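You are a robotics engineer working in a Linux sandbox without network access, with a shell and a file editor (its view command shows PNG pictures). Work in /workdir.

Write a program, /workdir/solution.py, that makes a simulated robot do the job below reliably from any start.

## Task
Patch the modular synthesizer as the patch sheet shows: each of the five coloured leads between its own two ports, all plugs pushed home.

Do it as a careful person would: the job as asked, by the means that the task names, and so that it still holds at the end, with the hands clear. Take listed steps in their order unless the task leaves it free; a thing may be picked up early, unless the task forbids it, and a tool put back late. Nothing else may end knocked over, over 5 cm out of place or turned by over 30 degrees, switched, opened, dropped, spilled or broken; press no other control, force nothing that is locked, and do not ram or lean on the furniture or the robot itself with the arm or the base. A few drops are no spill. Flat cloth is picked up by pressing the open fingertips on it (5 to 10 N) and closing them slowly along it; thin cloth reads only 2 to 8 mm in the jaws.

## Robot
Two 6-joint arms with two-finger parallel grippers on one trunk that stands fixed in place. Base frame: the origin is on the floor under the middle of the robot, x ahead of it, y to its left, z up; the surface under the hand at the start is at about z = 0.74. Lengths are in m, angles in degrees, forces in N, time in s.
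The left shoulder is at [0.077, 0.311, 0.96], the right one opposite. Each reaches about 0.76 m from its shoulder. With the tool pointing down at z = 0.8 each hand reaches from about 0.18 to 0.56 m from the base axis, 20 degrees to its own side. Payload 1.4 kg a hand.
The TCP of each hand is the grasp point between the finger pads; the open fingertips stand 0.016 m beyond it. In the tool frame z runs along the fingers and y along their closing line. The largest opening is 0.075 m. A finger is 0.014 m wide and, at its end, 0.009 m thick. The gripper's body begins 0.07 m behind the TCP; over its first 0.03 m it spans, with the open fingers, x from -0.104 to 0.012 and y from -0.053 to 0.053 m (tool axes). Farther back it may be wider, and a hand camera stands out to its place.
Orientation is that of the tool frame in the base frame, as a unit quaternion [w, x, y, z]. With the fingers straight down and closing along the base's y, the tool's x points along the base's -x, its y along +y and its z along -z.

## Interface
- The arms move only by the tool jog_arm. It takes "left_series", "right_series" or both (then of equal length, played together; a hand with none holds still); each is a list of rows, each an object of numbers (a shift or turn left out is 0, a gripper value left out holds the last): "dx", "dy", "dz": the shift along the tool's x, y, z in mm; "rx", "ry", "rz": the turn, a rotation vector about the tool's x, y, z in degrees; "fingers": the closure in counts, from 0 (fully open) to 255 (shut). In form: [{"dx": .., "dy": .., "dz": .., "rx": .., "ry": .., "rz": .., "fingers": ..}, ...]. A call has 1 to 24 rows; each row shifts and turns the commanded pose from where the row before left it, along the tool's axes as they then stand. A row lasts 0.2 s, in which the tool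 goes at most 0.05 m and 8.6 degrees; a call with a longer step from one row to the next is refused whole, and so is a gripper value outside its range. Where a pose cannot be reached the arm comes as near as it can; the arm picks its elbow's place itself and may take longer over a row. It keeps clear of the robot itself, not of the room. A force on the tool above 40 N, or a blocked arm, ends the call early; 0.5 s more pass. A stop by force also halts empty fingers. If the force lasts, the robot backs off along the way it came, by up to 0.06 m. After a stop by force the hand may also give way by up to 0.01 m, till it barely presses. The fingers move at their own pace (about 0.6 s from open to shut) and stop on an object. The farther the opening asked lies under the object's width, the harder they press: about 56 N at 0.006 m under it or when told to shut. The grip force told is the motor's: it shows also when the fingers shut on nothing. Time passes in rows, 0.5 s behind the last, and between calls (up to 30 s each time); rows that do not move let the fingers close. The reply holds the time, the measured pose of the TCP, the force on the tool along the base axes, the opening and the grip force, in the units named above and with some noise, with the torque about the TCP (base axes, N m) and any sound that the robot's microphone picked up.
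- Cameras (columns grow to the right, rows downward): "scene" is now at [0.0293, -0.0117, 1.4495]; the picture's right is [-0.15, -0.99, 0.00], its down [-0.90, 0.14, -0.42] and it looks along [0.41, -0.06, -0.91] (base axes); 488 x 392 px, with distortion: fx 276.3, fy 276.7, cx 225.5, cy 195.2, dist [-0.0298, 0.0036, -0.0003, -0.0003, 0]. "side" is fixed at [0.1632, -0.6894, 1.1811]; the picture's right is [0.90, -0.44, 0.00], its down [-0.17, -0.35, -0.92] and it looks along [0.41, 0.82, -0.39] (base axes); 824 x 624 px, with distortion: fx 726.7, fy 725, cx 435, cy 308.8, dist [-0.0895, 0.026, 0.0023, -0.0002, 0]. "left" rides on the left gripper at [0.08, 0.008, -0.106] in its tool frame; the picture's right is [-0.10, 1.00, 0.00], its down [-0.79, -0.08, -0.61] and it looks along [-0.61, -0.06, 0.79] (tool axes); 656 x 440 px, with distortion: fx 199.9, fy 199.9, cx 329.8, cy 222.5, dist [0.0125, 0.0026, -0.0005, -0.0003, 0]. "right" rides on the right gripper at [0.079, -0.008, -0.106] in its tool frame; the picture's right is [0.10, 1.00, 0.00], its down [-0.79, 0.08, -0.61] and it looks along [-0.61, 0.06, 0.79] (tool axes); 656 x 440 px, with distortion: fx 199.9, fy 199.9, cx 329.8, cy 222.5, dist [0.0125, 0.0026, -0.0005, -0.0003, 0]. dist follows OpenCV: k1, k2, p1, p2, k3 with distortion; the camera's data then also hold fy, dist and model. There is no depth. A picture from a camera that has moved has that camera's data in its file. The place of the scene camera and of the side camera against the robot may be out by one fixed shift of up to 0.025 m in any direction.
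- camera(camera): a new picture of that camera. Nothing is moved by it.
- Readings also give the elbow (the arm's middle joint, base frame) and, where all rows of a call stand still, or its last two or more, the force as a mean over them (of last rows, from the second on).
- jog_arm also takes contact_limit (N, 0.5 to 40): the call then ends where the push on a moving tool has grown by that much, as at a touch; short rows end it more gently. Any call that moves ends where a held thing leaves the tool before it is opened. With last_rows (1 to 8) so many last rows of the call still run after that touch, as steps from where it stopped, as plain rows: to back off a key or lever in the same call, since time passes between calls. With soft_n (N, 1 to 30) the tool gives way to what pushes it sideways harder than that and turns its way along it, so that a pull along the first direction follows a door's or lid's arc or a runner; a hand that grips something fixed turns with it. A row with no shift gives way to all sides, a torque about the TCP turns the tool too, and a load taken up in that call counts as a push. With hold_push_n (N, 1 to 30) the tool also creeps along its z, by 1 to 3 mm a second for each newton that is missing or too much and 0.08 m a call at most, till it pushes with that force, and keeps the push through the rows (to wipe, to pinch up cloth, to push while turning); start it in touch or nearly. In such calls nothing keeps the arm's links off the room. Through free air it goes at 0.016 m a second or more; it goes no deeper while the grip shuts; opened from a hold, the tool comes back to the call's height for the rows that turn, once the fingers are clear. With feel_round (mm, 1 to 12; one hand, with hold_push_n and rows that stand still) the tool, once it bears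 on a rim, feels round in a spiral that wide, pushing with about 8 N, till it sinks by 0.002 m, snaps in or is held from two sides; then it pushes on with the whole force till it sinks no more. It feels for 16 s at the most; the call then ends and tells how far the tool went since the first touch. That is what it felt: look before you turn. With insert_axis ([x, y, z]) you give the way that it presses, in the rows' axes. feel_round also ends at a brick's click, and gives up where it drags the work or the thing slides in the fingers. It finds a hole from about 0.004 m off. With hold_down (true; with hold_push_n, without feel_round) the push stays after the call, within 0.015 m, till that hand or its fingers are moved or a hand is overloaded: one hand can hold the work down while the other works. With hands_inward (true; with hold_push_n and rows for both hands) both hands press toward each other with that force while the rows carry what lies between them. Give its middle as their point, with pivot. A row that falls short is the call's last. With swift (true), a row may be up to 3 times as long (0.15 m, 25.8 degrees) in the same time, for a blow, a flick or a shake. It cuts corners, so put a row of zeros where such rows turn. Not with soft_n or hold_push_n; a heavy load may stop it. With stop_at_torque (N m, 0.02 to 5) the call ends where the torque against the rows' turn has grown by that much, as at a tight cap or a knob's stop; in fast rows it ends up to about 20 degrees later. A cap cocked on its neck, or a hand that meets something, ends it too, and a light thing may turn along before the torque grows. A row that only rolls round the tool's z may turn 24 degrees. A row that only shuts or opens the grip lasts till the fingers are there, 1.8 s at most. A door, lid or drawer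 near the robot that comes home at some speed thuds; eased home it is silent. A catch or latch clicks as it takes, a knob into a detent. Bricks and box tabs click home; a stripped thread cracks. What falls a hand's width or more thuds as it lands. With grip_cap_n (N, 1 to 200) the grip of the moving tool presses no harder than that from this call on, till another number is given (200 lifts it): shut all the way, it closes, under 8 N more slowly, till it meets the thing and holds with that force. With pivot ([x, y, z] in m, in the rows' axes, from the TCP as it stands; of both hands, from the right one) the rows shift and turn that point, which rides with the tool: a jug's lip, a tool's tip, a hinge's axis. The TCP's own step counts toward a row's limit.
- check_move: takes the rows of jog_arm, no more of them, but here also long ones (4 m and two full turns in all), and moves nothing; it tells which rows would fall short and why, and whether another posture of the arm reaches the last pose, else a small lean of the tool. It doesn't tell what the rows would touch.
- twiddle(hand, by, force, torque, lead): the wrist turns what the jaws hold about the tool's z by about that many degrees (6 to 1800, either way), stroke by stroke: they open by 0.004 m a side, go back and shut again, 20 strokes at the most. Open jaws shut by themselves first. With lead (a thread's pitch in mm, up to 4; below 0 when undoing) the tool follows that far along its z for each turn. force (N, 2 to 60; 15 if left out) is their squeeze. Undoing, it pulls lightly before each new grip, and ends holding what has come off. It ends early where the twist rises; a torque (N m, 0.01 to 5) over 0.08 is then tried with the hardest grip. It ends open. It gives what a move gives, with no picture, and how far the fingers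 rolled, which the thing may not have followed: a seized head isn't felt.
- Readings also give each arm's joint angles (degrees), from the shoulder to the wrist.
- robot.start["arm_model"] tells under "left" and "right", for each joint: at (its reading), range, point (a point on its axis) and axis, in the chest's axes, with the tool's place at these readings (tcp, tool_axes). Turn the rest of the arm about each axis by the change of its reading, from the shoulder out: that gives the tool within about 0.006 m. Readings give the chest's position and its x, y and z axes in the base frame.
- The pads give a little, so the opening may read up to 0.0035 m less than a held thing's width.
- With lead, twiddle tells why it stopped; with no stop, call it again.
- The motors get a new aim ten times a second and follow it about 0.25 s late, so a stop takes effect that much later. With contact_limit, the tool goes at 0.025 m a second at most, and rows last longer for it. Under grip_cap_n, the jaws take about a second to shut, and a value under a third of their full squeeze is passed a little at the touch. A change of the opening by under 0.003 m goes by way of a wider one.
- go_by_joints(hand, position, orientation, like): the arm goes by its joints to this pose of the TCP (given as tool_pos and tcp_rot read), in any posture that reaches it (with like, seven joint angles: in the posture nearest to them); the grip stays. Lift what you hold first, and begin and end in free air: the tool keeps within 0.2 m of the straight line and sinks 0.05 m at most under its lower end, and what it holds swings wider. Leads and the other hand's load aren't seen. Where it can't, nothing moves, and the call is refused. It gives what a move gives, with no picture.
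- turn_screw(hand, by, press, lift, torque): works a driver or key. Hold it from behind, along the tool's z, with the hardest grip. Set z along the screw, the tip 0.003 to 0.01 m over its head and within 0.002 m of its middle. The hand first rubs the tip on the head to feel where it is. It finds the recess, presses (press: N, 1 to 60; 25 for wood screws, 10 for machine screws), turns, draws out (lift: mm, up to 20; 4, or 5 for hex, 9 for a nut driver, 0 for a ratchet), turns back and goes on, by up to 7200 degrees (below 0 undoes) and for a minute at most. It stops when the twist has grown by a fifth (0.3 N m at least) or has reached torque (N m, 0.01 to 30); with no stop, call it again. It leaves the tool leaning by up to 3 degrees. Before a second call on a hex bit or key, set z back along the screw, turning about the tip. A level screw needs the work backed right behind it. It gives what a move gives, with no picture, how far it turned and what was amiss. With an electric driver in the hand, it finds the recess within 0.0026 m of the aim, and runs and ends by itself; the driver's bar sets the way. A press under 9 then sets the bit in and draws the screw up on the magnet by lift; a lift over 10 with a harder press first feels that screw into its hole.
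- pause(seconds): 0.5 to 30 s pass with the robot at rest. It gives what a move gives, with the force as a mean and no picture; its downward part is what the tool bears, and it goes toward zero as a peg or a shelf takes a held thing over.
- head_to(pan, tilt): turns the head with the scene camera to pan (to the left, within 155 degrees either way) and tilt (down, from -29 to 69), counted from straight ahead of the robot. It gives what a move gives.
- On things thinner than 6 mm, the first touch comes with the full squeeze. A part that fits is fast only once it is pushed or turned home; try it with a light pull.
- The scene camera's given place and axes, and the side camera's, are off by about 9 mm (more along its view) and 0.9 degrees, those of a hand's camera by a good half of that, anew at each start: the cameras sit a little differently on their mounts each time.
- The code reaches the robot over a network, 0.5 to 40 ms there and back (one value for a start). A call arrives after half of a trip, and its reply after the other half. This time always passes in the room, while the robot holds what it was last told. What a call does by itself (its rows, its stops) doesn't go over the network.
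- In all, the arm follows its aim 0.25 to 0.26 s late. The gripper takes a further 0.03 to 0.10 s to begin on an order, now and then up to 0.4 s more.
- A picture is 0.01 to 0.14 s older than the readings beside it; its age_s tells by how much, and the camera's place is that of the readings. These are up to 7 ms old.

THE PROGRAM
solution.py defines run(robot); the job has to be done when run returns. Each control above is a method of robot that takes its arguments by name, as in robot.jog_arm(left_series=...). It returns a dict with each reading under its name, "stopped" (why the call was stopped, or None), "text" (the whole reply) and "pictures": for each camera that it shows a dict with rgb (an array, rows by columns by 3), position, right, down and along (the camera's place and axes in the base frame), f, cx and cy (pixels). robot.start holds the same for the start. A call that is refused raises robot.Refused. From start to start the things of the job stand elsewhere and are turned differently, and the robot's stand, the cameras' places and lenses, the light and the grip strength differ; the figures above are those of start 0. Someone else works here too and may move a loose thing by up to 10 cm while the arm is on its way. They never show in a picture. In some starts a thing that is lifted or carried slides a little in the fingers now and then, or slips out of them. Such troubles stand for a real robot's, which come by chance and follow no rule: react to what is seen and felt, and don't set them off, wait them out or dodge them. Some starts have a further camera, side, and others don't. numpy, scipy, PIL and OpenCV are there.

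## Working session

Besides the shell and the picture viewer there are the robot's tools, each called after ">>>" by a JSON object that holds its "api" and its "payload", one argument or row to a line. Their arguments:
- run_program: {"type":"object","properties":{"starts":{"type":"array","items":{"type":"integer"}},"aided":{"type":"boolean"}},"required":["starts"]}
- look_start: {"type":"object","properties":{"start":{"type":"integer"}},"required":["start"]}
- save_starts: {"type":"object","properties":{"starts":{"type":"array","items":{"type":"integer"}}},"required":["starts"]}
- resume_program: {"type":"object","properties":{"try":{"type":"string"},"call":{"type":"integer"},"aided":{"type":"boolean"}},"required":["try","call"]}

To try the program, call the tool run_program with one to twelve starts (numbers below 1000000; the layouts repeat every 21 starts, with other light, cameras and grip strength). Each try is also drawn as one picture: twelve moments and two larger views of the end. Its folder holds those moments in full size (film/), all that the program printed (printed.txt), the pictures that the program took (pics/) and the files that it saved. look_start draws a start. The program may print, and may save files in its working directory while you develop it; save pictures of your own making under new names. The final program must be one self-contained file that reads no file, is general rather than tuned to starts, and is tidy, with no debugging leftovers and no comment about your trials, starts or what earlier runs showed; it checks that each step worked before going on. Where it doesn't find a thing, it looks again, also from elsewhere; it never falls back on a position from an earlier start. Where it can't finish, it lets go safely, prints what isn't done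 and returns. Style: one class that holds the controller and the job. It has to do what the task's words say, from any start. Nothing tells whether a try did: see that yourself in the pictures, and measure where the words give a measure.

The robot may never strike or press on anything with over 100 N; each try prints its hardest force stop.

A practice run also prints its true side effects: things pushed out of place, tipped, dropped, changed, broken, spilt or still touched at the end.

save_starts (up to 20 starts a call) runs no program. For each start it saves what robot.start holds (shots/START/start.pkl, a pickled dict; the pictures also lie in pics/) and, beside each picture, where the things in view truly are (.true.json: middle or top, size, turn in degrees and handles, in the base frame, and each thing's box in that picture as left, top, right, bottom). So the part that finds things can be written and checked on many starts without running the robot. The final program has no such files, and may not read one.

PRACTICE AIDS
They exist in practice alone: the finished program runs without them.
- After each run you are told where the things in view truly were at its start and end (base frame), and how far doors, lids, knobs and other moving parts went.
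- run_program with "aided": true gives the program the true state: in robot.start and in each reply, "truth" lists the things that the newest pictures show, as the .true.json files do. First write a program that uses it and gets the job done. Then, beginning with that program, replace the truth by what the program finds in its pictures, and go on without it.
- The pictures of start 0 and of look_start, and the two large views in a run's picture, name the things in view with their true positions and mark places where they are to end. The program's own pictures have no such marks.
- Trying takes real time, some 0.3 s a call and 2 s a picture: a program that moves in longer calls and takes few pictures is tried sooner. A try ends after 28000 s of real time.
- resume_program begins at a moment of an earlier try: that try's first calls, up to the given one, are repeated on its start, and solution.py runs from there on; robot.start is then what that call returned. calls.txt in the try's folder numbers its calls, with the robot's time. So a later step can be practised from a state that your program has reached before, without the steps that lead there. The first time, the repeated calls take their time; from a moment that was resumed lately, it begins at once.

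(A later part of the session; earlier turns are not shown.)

>>> {"api": "run_program", "payload": {
  "starts": [224,225,226,227,228,229,230,231,232,233,234,235],
  "aided": false
}}

```text
start 224: the program ran to its end; ended at 778 s after 496 calls; force stops 0; side effects: none; picture: runs/052_start224/film.png
truly, at the start (base frame, m): red synth lead middle [0.299, -0.079, 0.744]; red plug middle [0.387, -0.081, 0.746], turned -109.0 degrees; red plug middle [0.395, -0.119, 0.746], turned -104.0 degrees; yellow synth lead middle [0.352, 0.184, 0.743]; yellow plug middle [0.444, 0.215, 0.746], turned -84.0 degrees; yellow plug middle [0.449, 0.174, 0.746], turned -84.0 degrees; green synth lead middle [0.278, -0.193, 0.743]; green plug middle [0.369, -0.158, 0.746], turned -81.0 degrees; green plug middle [0.376, -0.199, 0.746], turned -81.0 degrees; blue synth lead middle [0.254, 0.029, 0.743]; blue plug middle [0.352, 0.036, 0.746], turned -98.0 degrees; blue plug middle [0.345, -0.01, 0.746], turned -102.0 degrees; white synth lead middle [0.315, -0.024, 0.744]; white plug middle [0.416, 0.003, 0.746], turned -85.0 degrees; white plug middle [0.405, -0.035, 0.746], turned -81.0 degrees; brown mailer left inner wall middle [0.385, -0.389, 0.741], turned to -0.0 degrees (shut 90.0, open 0.0)
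truly, at the end (base frame, m): red synth lead middle [0.581, 0.071, 0.822]; red plug middle [0.542, 0.102, 0.802], turned 138.0 degrees; red plug middle [0.544, 0.054, 0.802], turned 105.0 degrees; yellow synth lead middle [0.496, 0.015, 0.891]; yellow plug middle [0.506, -0.044, 0.802], turned -57.0 degrees; yellow plug middle [0.5, 0.052, 0.802], turned -166.0 degrees; green synth lead middle [0.589, -0.022, 0.822]; green plug middle [0.547, 0.006, 0.802], turned 146.0 degrees; green plug middle [0.55, -0.042, 0.802], turned 96.0 degrees; blue synth lead middle [0.555, -0.146, 0.864]; blue plug middle [0.508, -0.092, 0.802], turned 126.0 degrees; blue plug middle [0.514, -0.188, 0.802], turned 31.0 degrees; white synth lead middle [0.577, -0.139, 0.864]; white plug middle [0.511, -0.14, 0.802], turned 11.0 degrees; white plug middle [0.558, -0.186, 0.802], turned -105.0 degrees; short block middle [0.385, 0.318, 0.767], turned -86.0 degrees
truly, parts that move: brown mailer left inner wall turns from 90 (shut) to 0 (open) degrees: -0 at the start, -0 to -0 on the way, -0 at the end; brown mailer left back ear turns from 90 (shut) to 0 (open) degrees: 0 at the start, 0 to 0 on the way, 0 at the end
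All five leads are patched.

start 225: the program ran to its end; ended at 729 s after 427 calls; force stops 0; side effects: none; picture: runs/052_start225/film.png
truly, at the start (base frame, m): red synth lead middle [0.304, -0.126, 0.76]; red plug middle [0.387, -0.083, 0.748], turned -153.0 degrees; red plug middle [0.399, -0.122, 0.746], turned -87.0 degrees; yellow synth lead middle [0.287, 0.127, 0.743]; yellow plug middle [0.368, 0.181, 0.746], turned -69.0 degrees; yellow plug middle [0.383, 0.142, 0.746], turned -69.0 degrees; green synth lead middle [0.234, -0.13, 0.742]; green plug middle [0.33, -0.107, 0.746], turned -88.0 degrees; green plug middle [0.33, -0.149, 0.746], turned -90.0 degrees; blue synth lead middle [0.285, 0.038, 0.743]; blue plug middle [0.369, 0.088, 0.746], turned -71.0 degrees; blue plug middle [0.383, 0.049, 0.746], turned -71.0 degrees; white synth lead middle [0.33, -0.031, 0.743]; white plug middle [0.421, 0.003, 0.746], turned -81.0 degrees; white plug middle [0.428, -0.037, 0.746], turned -81.0 degrees; short block middle [0.385, 0.318, 0.767], turned -86.0 degrees
truly, at the end (base frame, m): red synth lead middle [0.559, 0.113, 0.892]; red plug middle [0.54, 0.101, 0.802], turned 34.0 degrees; red plug middle [0.54, 0.149, 0.802], turned -129.0 degrees; yellow synth lead middle [0.524, 0.028, 0.847]; yellow plug middle [0.496, 0.101, 0.802], turned 95.0 degrees; yellow plug middle [0.496, 0.004, 0.802], turned 29.0 degrees; green synth lead middle [0.583, 0.03, 0.879]; green plug middle [0.541, 0.005, 0.802], turned 118.0 degrees; green plug middle [0.54, 0.053, 0.802], turned 146.0 degrees; blue synth lead middle [0.524, -0.114, 0.85]; blue plug middle [0.497, -0.043, 0.802], turned 106.0 degrees; blue plug middle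 [0.498, -0.14, 0.802], turned 29.0 degrees; white synth lead middle [0.559, -0.096, 0.824]; white plug middle [0.497, -0.091, 0.802], turned 112.0 degrees; white plug middle [0.542, -0.139, 0.802], turned 34.0 degrees; short block middle [0.385, 0.318, 0.767], turned -86.0 degrees
truly, parts that move: brown mailer left inner wall turns from 90 (shut) to 0 (open) degrees: -0 at the start, -0 to -0 on the way, -0 at the end
All five leads are patched.

start 226: the program ran to its end; ended at 854 s after 538 calls; force stops 0; side effects: none; picture: runs/052_start226/film.png
truly, at the start (base frame, m): red synth lead middle [0.32, -0.117, 0.743]; red plug middle [0.408, -0.077, 0.746], turned -78.0 degrees; red plug middle [0.417, -0.118, 0.746], turned -78.0 degrees; yellow synth lead middle [0.301, 0.229, 0.743]; yellow plug middle [0.398, 0.216, 0.746], turned -110.0 degrees; yellow plug middle [0.384, 0.176, 0.746], turned -110.0 degrees; green synth lead middle [0.425, -0.264, 0.743]; green plug middle [0.515, -0.224, 0.746], turned -79.0 degrees; green plug middle [0.523, -0.265, 0.746], turned -79.0 degrees; blue synth lead middle [0.306, 0.053, 0.744]; blue plug middle [0.385, 0.108, 0.746], turned -66.0 degrees; blue plug middle [0.397, 0.087, 0.746], turned -60.0 degrees; white synth lead middle [0.293, 0.012, 0.744]; white plug middle [0.388, 0.005, 0.746], turned -108.0 degrees; white plug middle [0.381, -0.035, 0.746], turned -107.0 degrees; low block middle [0.305, 0.318, 0.755], turned -94.0 degrees
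truly, at the end (base frame, m): red synth lead middle [0.579, 0.116, 0.821]; red plug middle [0.537, 0.142, 0.802], turned 144.0 degrees; red plug middle [0.539, 0.094, 0.802], turned 82.0 degrees; yellow synth lead middle [0.523, 0.051, 0.888]; yellow plug middle [0.5, -0.004, 0.802], turned 31.0 degrees; yellow plug middle [0.495, 0.092, 0.802], turned 97.0 degrees; green synth lead middle [0.581, 0.016, 0.823]; green plug middle [0.541, 0.046, 0.802], turned 144.0 degrees; green plug middle [0.544, -0.002, 0.802], turned 103.0 degrees; blue synth lead middle [0.532, -0.12, 0.844]; blue plug middle [0.502, -0.052, 0.802], turned 95.0 degrees; blue plug middle [0.507, -0.148, 0.802], turned 33.0 degrees; white synth lead middle [0.564, -0.101, 0.824]; white plug middle [0.504, -0.1, 0.802], turned 166.0 degrees; white plug middle [0.55, -0.146, 0.802], turned 103.0 degrees; short block middle [0.385, 0.318, 0.767], turned -86.0 degrees
truly, parts that move: brown mailer left inner wall turns from 90 (shut) to 0 (open) degrees: -0 at the start, -0 to -0 on the way, -0 at the end
All five leads are patched.

start 227: the program ran to its end; ended at 787 s after 485 calls; force stops 0; side effects: none; picture: runs/052_start227/film.png
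truly, at the start (base frame, m): red synth lead middle [0.304, -0.127, 0.743]; red plug middle [0.384, -0.071, 0.746], turned -68.0 degrees; red plug middle [0.4, -0.11, 0.746], turned -68.0 degrees; yellow synth lead middle [0.447, 0.268, 0.743]; yellow plug middle [0.545, 0.247, 0.746], turned -126.0 degrees; yellow plug middle [0.521, 0.213, 0.746], turned -126.0 degrees; green synth lead middle [0.388, -0.223, 0.743]; green plug middle [0.483, -0.247, 0.746], turned -117.0 degrees; green plug middle [0.464, -0.284, 0.746], turned -117.0 degrees; blue synth lead middle [0.296, 0.074, 0.744]; blue plug middle [0.396, 0.093, 0.746], turned -89.0 degrees; blue plug middle [0.387, 0.043, 0.746], turned -96.0 degrees; white synth lead middle [0.278, 0.041, 0.743]; white plug middle [0.363, 0.017, 0.746], turned -124.0 degrees; white plug middle [0.366, -0.013, 0.746], turned -112.0 degrees; low block middle [0.305, 0.318, 0.755], turned -94.0 degrees
truly, at the end (base frame, m): red synth lead middle [0.585, 0.111, 0.826]; red plug middle [0.541, 0.138, 0.802], turned 148.0 degrees; red plug middle [0.541, 0.09, 0.802], turned 75.0 degrees; yellow synth lead middle [0.53, 0.03, 0.84]; yellow plug middle [0.498, -0.007, 0.802], turned -151.0 degrees; yellow plug middle [0.497, 0.089, 0.802], turned -60.0 degrees; green synth lead middle [0.583, 0.015, 0.823]; green plug middle [0.542, 0.042, 0.802], turned 146.0 degrees; green plug middle [0.542, -0.006, 0.802], turned 101.0 degrees; blue synth lead middle [0.528, -0.127, 0.848]; blue plug middle [0.499, -0.055, 0.802], turned 102.0 degrees; blue plug middle [0.499, -0.151, 0.802], turned 31.0 degrees; white synth lead middle [0.563, -0.125, 0.826]; white plug middle [0.499, -0.103, 0.802], turned 96.0 degrees; white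 plug middle [0.543, -0.151, 0.802], turned 33.0 degrees; short block middle [0.385, 0.318, 0.767], turned -86.0 degrees
truly, parts that move: brown mailer left inner wall turns from 90 (shut) to 0 (open) degrees: -0 at the start, -0 to -0 on the way, -0 at the end
Setback: the white plug is no longer where it lay.
All five leads are patched.

start 228: the program ran to its end; ended at 718 s after 419 calls; force stops 0; side effects: none; picture: runs/052_start228/film.png
truly, at the start (base frame, m): red synth lead middle [0.319, -0.106, 0.744]; red plug middle [0.41, -0.072, 0.746], turned -81.0 degrees; red plug middle [0.416, -0.113, 0.746], turned -84.0 degrees; yellow synth lead middle [0.32, 0.139, 0.743]; yellow plug middle [0.408, 0.181, 0.746], turned -77.0 degrees; yellow plug middle [0.417, 0.14, 0.746], turned -77.0 degrees; green synth lead middle [0.306, -0.158, 0.744]; green plug middle [0.403, -0.166, 0.746], turned -108.0 degrees; green plug middle [0.393, -0.205, 0.746], turned -107.0 degrees; blue synth lead middle [0.314, 0.03, 0.744]; blue plug middle [0.399, 0.087, 0.746], turned -66.0 degrees; blue plug middle [0.403, 0.052, 0.746], turned -60.0 degrees; white synth lead middle [0.295, -0.027, 0.744]; white plug middle [0.386, -0.005, 0.746], turned -91.0 degrees; white plug middle [0.395, -0.038, 0.746], turned -86.0 degrees; short block middle [0.385, 0.318, 0.767], turned -86.0 degrees
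truly, at the end (base frame, m): red synth lead middle [0.58, 0.098, 0.823]; red plug middle [0.537, 0.121, 0.802], turned 152.0 degrees; red plug middle [0.537, 0.073, 0.802], turned 86.0 degrees; yellow synth lead middle [0.52, 0.002, 0.848]; yellow plug middle [0.493, 0.073, 0.802], turned 93.0 degrees; yellow plug middle [0.494, -0.023, 0.802], turned 32.0 degrees; green synth lead middle [0.578, -0.003, 0.823]; green plug middle [0.538, 0.025, 0.802], turned 147.0 degrees; green plug middle [0.538, -0.023, 0.802], turned 99.0 degrees; blue synth lead middle [0.521, -0.142, 0.844]; blue plug middle [0.494, -0.071, 0.802], turned 92.0 degrees; blue plug middle [0.494, -0.167, 0.803], turned 31.0 degrees; white synth lead middle [0.553, -0.12, 0.825]; white plug middle [0.495, -0.119, 0.802], turned 167.0 degrees; white plug middle [0.539, -0.167, 0.802], turned 99.0 degrees; short block middle [0.385, 0.318, 0.767], turned -86.0 degrees
truly, parts that move: brown mailer left inner wall turns from 90 (shut) to 0 (open) degrees: -0 at the start, -0 to -0 on the way, -0 at the end
All five leads are patched.

start 229: the program ran to its end; ended at 730 s after 414 calls; force stops 0; side effects: none; picture: runs/052_start229/film.png
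truly, at the start (base frame, m): red synth lead middle [0.306, -0.167, 0.744]; red plug middle [0.396, -0.17, 0.746], turned -107.0 degrees; red plug middle [0.4, -0.208, 0.746], turned -104.0 degrees; yellow synth lead middle [0.333, 0.054, 0.743]; yellow plug middle [0.427, 0.078, 0.746], turned -88.0 degrees; yellow plug middle [0.429, 0.036, 0.746], turned -88.0 degrees; green synth lead middle [0.432, -0.356, 0.743]; green plug middle [0.524, -0.322, 0.746], turned -82.0 degrees; green plug middle [0.53, -0.364, 0.746], turned -82.0 degrees; blue synth lead middle [0.345, -0.05, 0.743]; blue plug middle [0.434, -0.011, 0.746], turned -78.0 degrees; blue plug middle [0.443, -0.052, 0.746], turned -79.0 degrees; white synth lead middle [0.323, -0.115, 0.744]; white plug middle [0.425, -0.092, 0.746], turned -87.0 degrees; white plug middle [0.412, -0.133, 0.746], turned -86.0 degrees; low block middle [0.305, 0.218, 0.755], turned -94.0 degrees
truly, at the end (base frame, m): red synth lead middle [0.602, 0.02, 0.825]; red plug middle [0.558, 0.044, 0.802], turned 152.0 degrees; red plug middle [0.558, -0.004, 0.802], turned 79.0 degrees; yellow synth lead middle [0.539, -0.074, 0.849]; yellow plug middle [0.514, -0.004, 0.802], turned 98.0 degrees; yellow plug middle [0.514, -0.101, 0.802], turned 32.0 degrees; green synth lead middle [0.592, -0.088, 0.822]; green plug middle [0.559, -0.052, 0.802], turned 149.0 degrees; green plug middle [0.559, -0.1, 0.802], turned 120.0 degrees; blue synth lead middle [0.559, -0.19, 0.872]; blue plug middle [0.515, -0.244, 0.802], turned 123.0 degrees; blue plug middle [0.515, -0.148, 0.802], turned 171.0 degrees; white synth lead middle [0.577, -0.197, 0.832]; white plug middle [0.559, -0.245, 0.802], turned -100.0 degrees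; white plug middle [0.515, -0.196, 0.802], turned 27.0 degrees; short block middle [0.385, 0.295, 0.767], turned -97.0 degrees
truly, parts that move: brown mailer left inner wall turns from 90 (shut) to 0 (open) degrees: -0 at the start, -0 to -0 on the way, -0 at the end
All five leads are patched.

start 230: the program ran to its end; ended at 9123 s after 5258 calls; force stops 12, the hardest at 45 N; side effects: none; picture: runs/052_start230/film.png
truly, at the start (base frame, m): red synth lead middle [0.304, 0.029, 0.743]; red plug middle [0.397, 0.034, 0.746], turned -100.0 degrees; red plug middle [0.398, -0.004, 0.746], turned -101.0 degrees; yellow synth lead middle [0.341, 0.252, 0.743]; yellow plug middle [0.429, 0.294, 0.746], turned -77.0 degrees; yellow plug middle [0.438, 0.253, 0.746], turned -77.0 degrees; green synth lead middle [0.445, -0.129, 0.743]; green plug middle [0.542, -0.141, 0.746], turned -109.0 degrees; green plug middle [0.528, -0.18, 0.746], turned -109.0 degrees; blue synth lead middle [0.293, 0.191, 0.743]; blue plug middle [0.387, 0.217, 0.746], turned -87.0 degrees; blue plug middle [0.39, 0.175, 0.746], turned -87.0 degrees; white synth lead middle [0.29, 0.094, 0.743]; white plug middle [0.387, 0.116, 0.746], turned -87.0 degrees; white plug middle [0.384, 0.088, 0.746], turned -81.0 degrees; brown mailer left front ear middle [0.304, -0.368, 0.741], turned to -0.0 degrees (shut 90.0, open 0.0)
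truly, at the end (base frame, m): red synth lead middle [0.596, 0.194, 0.823]; red plug middle [0.565, 0.273, 0.803], turned 45.0 degrees; red plug middle [0.562, 0.177, 0.802], turned 16.0 degrees; yellow synth lead middle [0.524, 0.12, 0.81]; yellow plug middle [0.494, 0.147, 0.796], turned -78.0 degrees; yellow plug middle [0.518, 0.178, 0.807], turned 114.0 degrees; green synth lead middle [0.604, -0.017, 0.783]; green plug middle [0.663, -0.111, 0.746], turned -5.0 degrees; green plug middle [0.572, 0.11, 0.796], turned -138.0 degrees; blue synth lead middle [0.343, -0.059, 0.749]; blue plug middle [0.342, -0.159, 0.746], turned -79.0 degrees; blue plug middle [0.338, 0.069, 0.746], turned -140.0 degrees; white synth lead middle [0.305, 0.019, 0.756]; white plug middle [0.38, 0.042, 0.746], turned 164.0 degrees; white plug middle [0.325, -0.044, 0.746], turned 100.0 degrees; brown mailer left front ear middle [0.304, -0.368, 0.741], turned to -0.0 degrees (shut 90.0, open 0.0)
truly, parts that move: brown mailer left front ear turns from 90 (shut) to 0 (open) degrees: -0 at the start, -0 to -0 on the way, -0 at the end; brown mailer left inner wall turns from 90 (shut) to 0 (open) degrees: -0 at the start, -0 to -0 on the way, -0 at the end; brown mailer left wall top turns from 90 (shut) to 0 (open) degrees: -0 at the start, -0 to -0 on the way, -0 at the end
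LE SINE.
Setback: an arm was stopped on its way.
Setback: an arm was stopped on its way.
Setback: an arm was stopped on its way.
Setback: an arm was stopped on its way.
Setback: no yellow plug is to be seen within reach.
Setback: no yellow plug is to be seen within reach.
Setback: no yellow plug is to be seen within reach.
Setback: no yellow plug is to be seen within reach.
Setback: no yellow plug is to be seen within reach.
Setback: no yellow plug is to be seen within reach.
Setback: no yellow plug is to be seen within reach.
Setback: no yellow plug is to be seen within reach.
Setback: no yellow plug is to be seen within reach.
Setback: no yellow plug is to be seen within reach.
Setback: no yellow plug is to be seen within reach.
Setback: no yellow plug is to be seen within reach.
Setback: no yellow plug is to be seen within reach.
Setback: no yellow plug is to be seen within reach.
Setback: no yellow plug is to be seen within reach.
Setback: no yellow plug is to be seen within reach.
Setback: no yellow plug is to be seen within reach.
Setback: no yellow plug is to be seen within reach.
Setback: no yellow plug is to be seen within reach.
Setback: no yellow plug is to be seen within reach.
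Setback: no yellow plug is to be seen within reach.
Setback: no yellow plug is to be seen within reach.
Setback: no yellow plug is to be seen within reach.
Setback: no yellow plug is to be seen within reach.
Setback: no yellow plug is to be seen within reach.
Setback: the dangling white plug was not caught.
Setback: the white plug is no longer where it lay.
Setback: the white plug is no longer where it lay.
Setback: the white plug is no longer where it lay.
Setback: the white plug is no longer where it lay.
Setback: the left hand missed the white plug.
Setback: the dangling white plug was not caught.
Setback: the white plug is no longer where it lay.
Setback: the white plug is no longer where it lay.
Setback: the white plug is no longer where it lay.
Setback: the white plug came out of ENVELOPE OUT.
Setback: the white plug came out of ENVELOPE OUT.
Setback: the white plug came out of ENVELOPE OUT.
Setback: the blue plug or the panel has shifted.
Setback: the blue plug did not find FILTER LOW.
Setback: the dangling blue plug was not caught.
Setback: the blue plug is no longer where it lay.
Setback: the dangling blue plug was not caught.
Setback: the blue plug or the panel has shifted.
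Setback: the blue plug came out of FILTER LOW.
Not patched: green, yellow, white, blue.

start 231: the program ran to its end; ended at 746 s after 440 calls; force stops 0; side effects: none; picture: runs/052_start231/film.png
truly, at the start (base frame, m): red synth lead middle [0.291, -0.078, 0.744]; red plug middle [0.389, -0.08, 0.746], turned -101.0 degrees; red plug middle [0.374, -0.133, 0.746], turned -112.0 degrees; yellow synth lead middle [0.287, 0.204, 0.743]; yellow plug middle [0.384, 0.219, 0.746], turned -94.0 degrees; yellow plug middle [0.381, 0.177, 0.746], turned -94.0 degrees; green synth lead middle [0.431, -0.277, 0.743]; green plug middle [0.517, -0.23, 0.746], turned -74.0 degrees; green plug middle [0.529, -0.27, 0.746], turned -74.0 degrees; blue synth lead middle [0.294, 0.107, 0.743]; blue plug middle [0.391, 0.108, 0.746], turned -101.0 degrees; blue plug middle [0.383, 0.067, 0.746], turned -101.0 degrees; white synth lead middle [0.316, -0.049, 0.743]; white plug middle [0.39, 0.016, 0.746], turned -62.0 degrees; white plug middle [0.411, -0.021, 0.746], turned -61.0 degrees; short block middle [0.385, 0.318, 0.767], turned -86.0 degrees
truly, at the end (base frame, m): red synth lead middle [0.582, 0.134, 0.823]; red plug middle [0.548, 0.166, 0.802], turned 148.0 degrees; red plug middle [0.547, 0.118, 0.802], turned 117.0 degrees; yellow synth lead middle [0.533, 0.075, 0.886]; yellow plug middle [0.5, 0.023, 0.802], turned 31.0 degrees; yellow plug middle [0.503, 0.119, 0.802], turned 83.0 degrees; green synth lead middle [0.585, 0.042, 0.823]; green plug middle [0.546, 0.07, 0.802], turned 146.0 degrees; green plug middle [0.545, 0.022, 0.802], turned 103.0 degrees; blue synth lead middle [0.522, -0.094, 0.851]; blue plug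 middle [0.499, -0.025, 0.802], turned 104.0 degrees; blue plug middle [0.497, -0.121, 0.802], turned 32.0 degrees; white synth lead middle [0.556, -0.077, 0.824]; white plug middle [0.498, -0.073, 0.802], turned 169.0 degrees; white plug middle [0.541, -0.122, 0.802], turned 121.0 degrees; short block middle [0.385, 0.318, 0.767], turned -86.0 degrees
truly, parts that move: brown mailer left inner wall turns from 90 (shut) to 0 (open) degrees: -0 at the start, -0 to -0 on the way, -0 at the end
All five leads are patched.

start 232: the program ran to its end; ended at 723 s after 435 calls; force stops 0; side effects: none; picture: runs/052_start232/film.png
truly, at the start (base frame, m): red synth lead middle [0.304, -0.059, 0.743]; red plug middle [0.4, -0.043, 0.746], turned -93.0 degrees; red plug middle [0.398, -0.085, 0.746], turned -93.0 degrees; yellow synth lead middle [0.39, 0.304, 0.743]; yellow plug middle [0.488, 0.304, 0.746], turned -103.0 degrees; yellow plug middle [0.479, 0.263, 0.746], turned -103.0 degrees; green synth lead middle [0.453, -0.21, 0.743]; green plug middle [0.551, -0.203, 0.746], turned -98.0 degrees; green plug middle [0.545, -0.245, 0.746], turned -98.0 degrees; blue synth lead middle [0.302, 0.119, 0.743]; blue plug middle [0.395, 0.149, 0.746], turned -84.0 degrees; blue plug middle [0.399, 0.108, 0.746], turned -84.0 degrees; white synth lead middle [0.279, 0.039, 0.743]; white plug middle [0.371, 0.073, 0.746], turned -82.0 degrees; white plug middle [0.377, 0.031, 0.746], turned -82.0 degrees; short block middle [0.385, 0.368, 0.767], turned -86.0 degrees
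truly, at the end (base frame, m): red synth lead middle [0.58, 0.165, 0.823]; red plug middle [0.538, 0.192, 0.802], turned 147.0 degrees; red plug middle [0.542, 0.144, 0.802], turned 99.0 degrees; yellow synth lead middle [0.499, 0.104, 0.892]; yellow plug middle [0.504, 0.045, 0.802], turned -57.0 degrees; yellow plug middle [0.498, 0.141, 0.803], turned -173.0 degrees; green synth lead middle [0.59, 0.074, 0.877]; green plug middle [0.548, 0.048, 0.802], turned 121.0 degrees; green plug middle [0.545, 0.096, 0.802], turned 149.0 degrees; blue synth lead middle [0.525, -0.065, 0.833]; blue plug middle [0.508, -0.003, 0.802], turned 81.0 degrees; blue plug middle [0.514, -0.099, 0.802], turned 54.0 degrees; white synth lead middle [0.575, -0.052, 0.829]; white plug middle [0.511, -0.051, 0.802], turned 112.0 degrees; white plug middle [0.558, -0.096, 0.802], turned 30.0 degrees; short block middle [0.385, 0.368, 0.767], turned -86.0 degrees
truly, parts that move: brown mailer left inner wall turns from 90 (shut) to 0 (open) degrees: -0 at the start, -0 to -0 on the way, -0 at the end
All five leads are patched.

start 233: the program ran to its end; ended at 767 s after 465 calls; force stops 0; side effects: none; picture: runs/052_start233/film.png
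truly, at the start (base frame, m): red synth lead middle [0.302, -0.151, 0.743]; red plug middle [0.373, -0.084, 0.746], turned -59.0 degrees; red plug middle [0.394, -0.12, 0.746], turned -60.0 degrees; yellow synth lead middle [0.276, 0.211, 0.743]; yellow plug middle [0.372, 0.197, 0.746], turned -110.0 degrees; yellow plug middle [0.357, 0.158, 0.746], turned -110.0 degrees; green synth lead middle [0.297, -0.218, 0.744]; green plug middle [0.394, -0.208, 0.746], turned -95.0 degrees; green plug middle [0.391, -0.245, 0.746], turned -96.0 degrees; blue synth lead middle [0.284, 0.065, 0.743]; blue plug middle [0.38, 0.083, 0.746], turned -91.0 degrees; blue plug middle [0.379, 0.041, 0.746], turned -91.0 degrees; white synth lead middle [0.306, -0.021, 0.743]; white plug middle [0.401, 0.003, 0.746], turned -88.0 degrees; white plug middle [0.402, -0.039, 0.746], turned -88.0 degrees; low block middle [0.305, 0.318, 0.755], turned -94.0 degrees
truly, at the end (base frame, m): red synth lead middle [0.576, 0.066, 0.821]; red plug middle [0.537, 0.094, 0.802], turned 151.0 degrees; red plug middle [0.54, 0.047, 0.802], turned 121.0 degrees; yellow synth lead middle [0.526, 0.002, 0.888]; yellow plug middle [0.502, -0.052, 0.802], turned 34.0 degrees; yellow plug middle [0.496, 0.044, 0.802], turned 81.0 degrees; green synth lead middle [0.59, -0.022, 0.874]; green plug middle [0.546, -0.049, 0.802], turned 122.0 degrees; green plug middle [0.543, -0.001, 0.802], turned 151.0 degrees; blue synth lead middle [0.537, -0.169, 0.844]; blue plug middle [0.505, -0.1, 0.802], turned 94.0 degrees; blue plug middle [0.511, -0.196, 0.802], turned 33.0 degrees; white synth lead middle [0.568, -0.146, 0.824]; white plug middle [0.508, -0.148, 0.802], turned 168.0 degrees; white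 plug middle [0.555, -0.193, 0.802], turned 101.0 degrees; low block middle [0.305, 0.318, 0.755], turned -94.0 degrees
truly, parts that move: brown mailer left inner wall turns from 90 (shut) to 0 (open) degrees: -0 at the start, -0 to -0 on the way, -0 at the end; brown mailer left lid wing turns from 90 (shut) to 0 (open) degrees: 0 at the start, 0 to 0 on the way, 0 at the end
All five leads are patched.

start 234: the program ran to its end; ended at 779 s after 471 calls; force stops 0; side effects: none; picture: runs/052_start234/film.png
truly, at the start (base frame, m): red synth lead middle [0.306, 0.024, 0.743]; red plug middle [0.402, 0.037, 0.746], turned -95.0 degrees; red plug middle [0.399, -0.005, 0.746], turned -95.0 degrees; yellow synth lead middle [0.297, 0.285, 0.743]; yellow plug middle [0.387, 0.323, 0.746], turned -79.0 degrees; yellow plug middle [0.395, 0.282, 0.746], turned -79.0 degrees; green synth lead middle [0.308, -0.074, 0.743]; green plug middle [0.406, -0.082, 0.746], turned -107.0 degrees; green plug middle [0.393, -0.122, 0.746], turned -107.0 degrees; blue synth lead middle [0.306, 0.188, 0.743]; blue plug middle [0.402, 0.207, 0.746], turned -91.0 degrees; blue plug middle [0.401, 0.165, 0.746], turned -91.0 degrees; white synth lead middle [0.297, 0.093, 0.743]; white plug middle [0.393, 0.115, 0.746], turned -89.0 degrees; white plug middle [0.393, 0.073, 0.746], turned -89.0 degrees; brown mailer left front ear middle [0.304, -0.368, 0.741], turned to -0.0 degrees (shut 90.0, open 0.0)
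truly, at the end (base frame, m): red synth lead middle [0.581, 0.172, 0.823]; red plug middle [0.539, 0.2, 0.802], turned 76.0 degrees; red plug middle [0.54, 0.152, 0.802], turned 30.0 degrees; yellow synth lead middle [0.525, 0.08, 0.848]; yellow plug middle [0.496, 0.15, 0.803], turned 97.0 degrees; yellow plug middle [0.5, 0.054, 0.802], turned 30.0 degrees; green synth lead middle [0.584, 0.076, 0.823]; green plug middle [0.542, 0.104, 0.802], turned 147.0 degrees; green plug middle [0.544, 0.056, 0.802], turned 94.0 degrees; blue synth lead middle [0.535, -0.038, 0.885]; blue plug middle [0.505, -0.09, 0.802], turned 28.0 degrees; blue plug middle [0.502, 0.006, 0.802], turned 77.0 degrees; white synth lead middle [0.565, -0.047, 0.825]; white plug middle [0.504, -0.042, 0.802], turned 103.0 degrees; white plug middle [0.55, -0.088, 0.802], turned 31.0 degrees; brown mailer left inner wall middle [0.385, -0.289, 0.741], turned to -0.0 degrees (shut 90.0, open 0.0)
truly, parts that move: brown mailer left front ear turns from 90 (shut) to 0 (open) degrees: -0 at the start, -0 to -0 on the way, -0 at the end; brown mailer left inner wall turns from 90 (shut) to 0 (open) degrees: -0 at the start, -0 to -0 on the way, -0 at the end; brown mailer left wall top turns from 90 (shut) to 0 (open) degrees: -0 at the start, -0 to -0 on the way, -0 at the end; brown mailer left back ear turns from 90 (shut) to 0 (open) degrees: 0 at the start, 0 to 0 on the way, 0 at the end
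All five leads are patched.

start 235: the program ran to its end; ended at 812 s after 518 calls; force stops 0; side effects: none; picture: runs/052_start235/film.png
truly, at the start (base frame, m): red synth lead middle [0.288, -0.089, 0.743]; red plug middle [0.383, -0.069, 0.746], turned -91.0 degrees; red plug middle [0.383, -0.111, 0.746], turned -91.0 degrees; yellow synth lead middle [0.443, 0.225, 0.743]; yellow plug middle [0.541, 0.229, 0.746], turned -100.0 degrees; yellow plug middle [0.534, 0.188, 0.746], turned -100.0 degrees; green synth lead middle [0.291, -0.232, 0.743]; green plug middle [0.365, -0.167, 0.746], turned -61.0 degrees; green plug middle [0.385, -0.204, 0.746], turned -61.0 degrees; blue synth lead middle [0.288, 0.075, 0.743]; blue plug middle [0.375, 0.119, 0.746], turned -75.0 degrees; blue plug middle [0.386, 0.079, 0.746], turned -75.0 degrees; white synth lead middle [0.316, -0.009, 0.743]; white plug middle [0.409, 0.024, 0.746], turned -83.0 degrees; white plug middle [0.414, -0.018, 0.746], turned -83.0 degrees; short block middle [0.385, 0.318, 0.767], turned -86.0 degrees
truly, at the end (base frame, m): red synth lead middle [0.581, 0.074, 0.824]; red plug middle [0.536, 0.097, 0.802], turned 148.0 degrees; red plug middle [0.538, 0.05, 0.802], turned 83.0 degrees; yellow synth lead middle [0.496, 0.012, 0.891]; yellow plug middle [0.498, -0.048, 0.802], turned -58.0 degrees; yellow plug middle [0.494, 0.048, 0.802], turned -171.0 degrees; green synth lead middle [0.583, -0.023, 0.822]; green plug middle [0.54, 0.002, 0.802], turned 148.0 degrees; green plug middle [0.542, -0.046, 0.802], turned 86.0 degrees; blue synth lead middle [0.529, -0.165, 0.85]; blue plug middle [0.499, -0.096, 0.802], turned 111.0 degrees; blue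 plug middle [0.503, -0.192, 0.802], turned 28.0 degrees; white synth lead middle [0.562, -0.148, 0.825]; white plug middle [0.501, -0.144, 0.802], turned 100.0 degrees; white plug middle [0.547, -0.19, 0.802], turned 31.0 degrees; short block middle [0.385, 0.318, 0.767], turned -86.0 degrees
truly, parts that move: brown mailer left inner wall turns from 90 (shut) to 0 (open) degrees: -0 at the start, -0 to -0 on the way, -0 at the end; brown mailer left back ear turns from 90 (shut) to 0 (open) degrees: 0 at the start, 0 to 0 on the way, 0 at the end
All five leads are patched.
```

```bash
cd /workdir; head -60 runs/052_start230/printed.txt; ls runs/052_start230; ls runs/052_start230/pics | wc -l; ls runs/052_start230/pics | head -120 | tr '\n' ' '; head -5 runs/052_start230/calls.txt | cut -c1-300
```

```text
Setback: the red plug or the panel has shifted.
Setback: the red plug came out of SEQUENCER PITCH.
Setback: the red plug or the panel has shifted.
Setback: the red plug came out of SEQUENCER PITCH.
Setback: the red plug or the panel has shifted.
Setback: the dangling green plug was not caught.
Setback: the dangling green plug was not caught.
Setback: the green plug is no longer where it lay.
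Setback: the dangling green plug was not caught.
Setback: the green plug is no longer where it lay.
Setback: the green plug is no longer where it lay.
Setback: the green plug or the panel has shifted.
Setback: the yellow plug or the panel has shifted.
Setback: the white plug does not stand in ENVELOPE OUT.
Setback: the right hand's pin has missed the panel.
Setback: the white plug came out of ENVELOPE OUT.
Setback: the white plug came out of ENVELOPE OUT.
Setback: the right hand's pin has missed the panel.
Setback: the left hand did not get to the white plug in ENVELOPE OUT.
Setback: the white plug does not stand in ENVELOPE OUT.
Setback: the blue plug does not stand in AMPLIFIER IN.
Setback: the blue plug does not stand in AMPLIFIER IN.
Setback: the yellow plug does not stand in FILTER IN.
Setback: the dangling green plug was not caught.
Setback: the green plug is no longer where it lay.
Setback: the green plug or the panel has shifted.
Setback: the green plug came out of WOBBLE SINE.
Setback: the left hand did not get to the green plug in WOBBLE SINE.
Setback: the left hand did not get to the green plug in WOBBLE SINE.
Setback: the left hand did not get to the green plug in WOBBLE SINE.
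Setback: an arm was stopped on its way.
Setback: an arm was stopped on its way.
Setback: an arm was stopped on its way.
Setback: an arm was stopped on its way.
Setback: no yellow plug is to be seen within reach.
Setback: no yellow plug is to be seen within reach.
Setback: no yellow plug is to be seen within reach.
Setback: no yellow plug is to be seen within reach.
Setback: no yellow plug is to be seen within reach.
Setback: no yellow plug is to be seen within reach.
Setback: no yellow plug is to be seen within reach.
Setback: no yellow plug is to be seen within reach.
Setback: no yellow plug is to be seen within reach.
Setback: no yellow plug is to be seen within reach.
Setback: no yellow plug is to be seen within reach.
Setback: no yellow plug is to be seen within reach.
Setback: no yellow plug is to be seen within reach.
Setback: no yellow plug is to be seen within reach.
Setback: no yellow plug is to be seen within reach.
Setback: no yellow plug is to be seen within reach.
Setback: no yellow plug is to be seen within reach.
Setback: no yellow plug is to be seen within reach.
Setback: no yellow plug is to be seen within reach.
Setback: no yellow plug is to be seen within reach.
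Setback: no yellow plug is to be seen within reach.
Setback: no yellow plug is to be seen within reach.
Setback: no yellow plug is to be seen within reach.
Setback: no yellow plug is to be seen within reach.
Setback: no yellow plug is to be seen within reach.
Setback: the dangling white plug was not caught.
calls.txt
film
film.png
pics
printed.txt
solution.py
2126
000_left.json 000_left.png 000_right.json 000_right.png 000_scene.json 000_scene.png 000_side.json 000_side.png 004_scene.json 004_scene.png 006_left.json 006_left.png 007_right.json 007_right.png 010_left.json 010_left.png 011_right.json 011_right.png 013_left.json 013_left.png 014_right.json 014_right.png 017_left.json 017_left.png 018_right.json 018_right.png 022_left.json 022_left.png 036_right.json 036_right.png 038_right.json 038_right.png 041_right.json 041_right.png 044_right.json 044_right.png 047_right.json 047_right.png 062_left.json 062_left.png 064_left.json 064_left.png 067_left.json 067_left.png 070_left.json 070_left.png 073_left.json 073_left.png 076_left.json 076_left.png 079_left.json 079_left.png 082_left.json 082_left.png 085_left.json 085_left.png 087_left.json 087_left.png 091_left.json 091_left.png 093_left.json 093_left.png 1000_right.json 1000_right.png 1002_right.json 1002_right.png 1005_right.json 1005_right.png 1007_right.json 1007_right.png 1009_right.json 1009_right.png 1012_right.json 1012_right.png 1015_right.json 1015_right.png 1017_right.json 1017_right.png 1030_left.json 1030_left.png 1032_left.json 1032_left.png 1034_left.json 1034_left.png 1037_left.json 1037_left.png 1039_left.json 1039_left.png 1042_left.json 1042_left.png 1044_left.json 1044_left.png 104_left.json 104_left.png 1051_left.json 1051_left.png 1052_scene.json 1052_scene.png 1053_right.json 1053_right.png 1055_left.json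 1055_left.png 1057_left.json 1057_left.png 106_left.json 106_left.png 108_left.json 108_left.png 112_left.json 112_left.png 114_left.json 114_left.png 1155_left.json 1155_left.png 117_left.json 117_left.png 1180_right.json 1180_right.png 1181_scene.json 1181_scene.png 1 2.2 s go_by_joints
2 3.2 s go_by_joints
3 4.3 s head_to
4 4.4 s camera
5 6.4 s jog_arm
```

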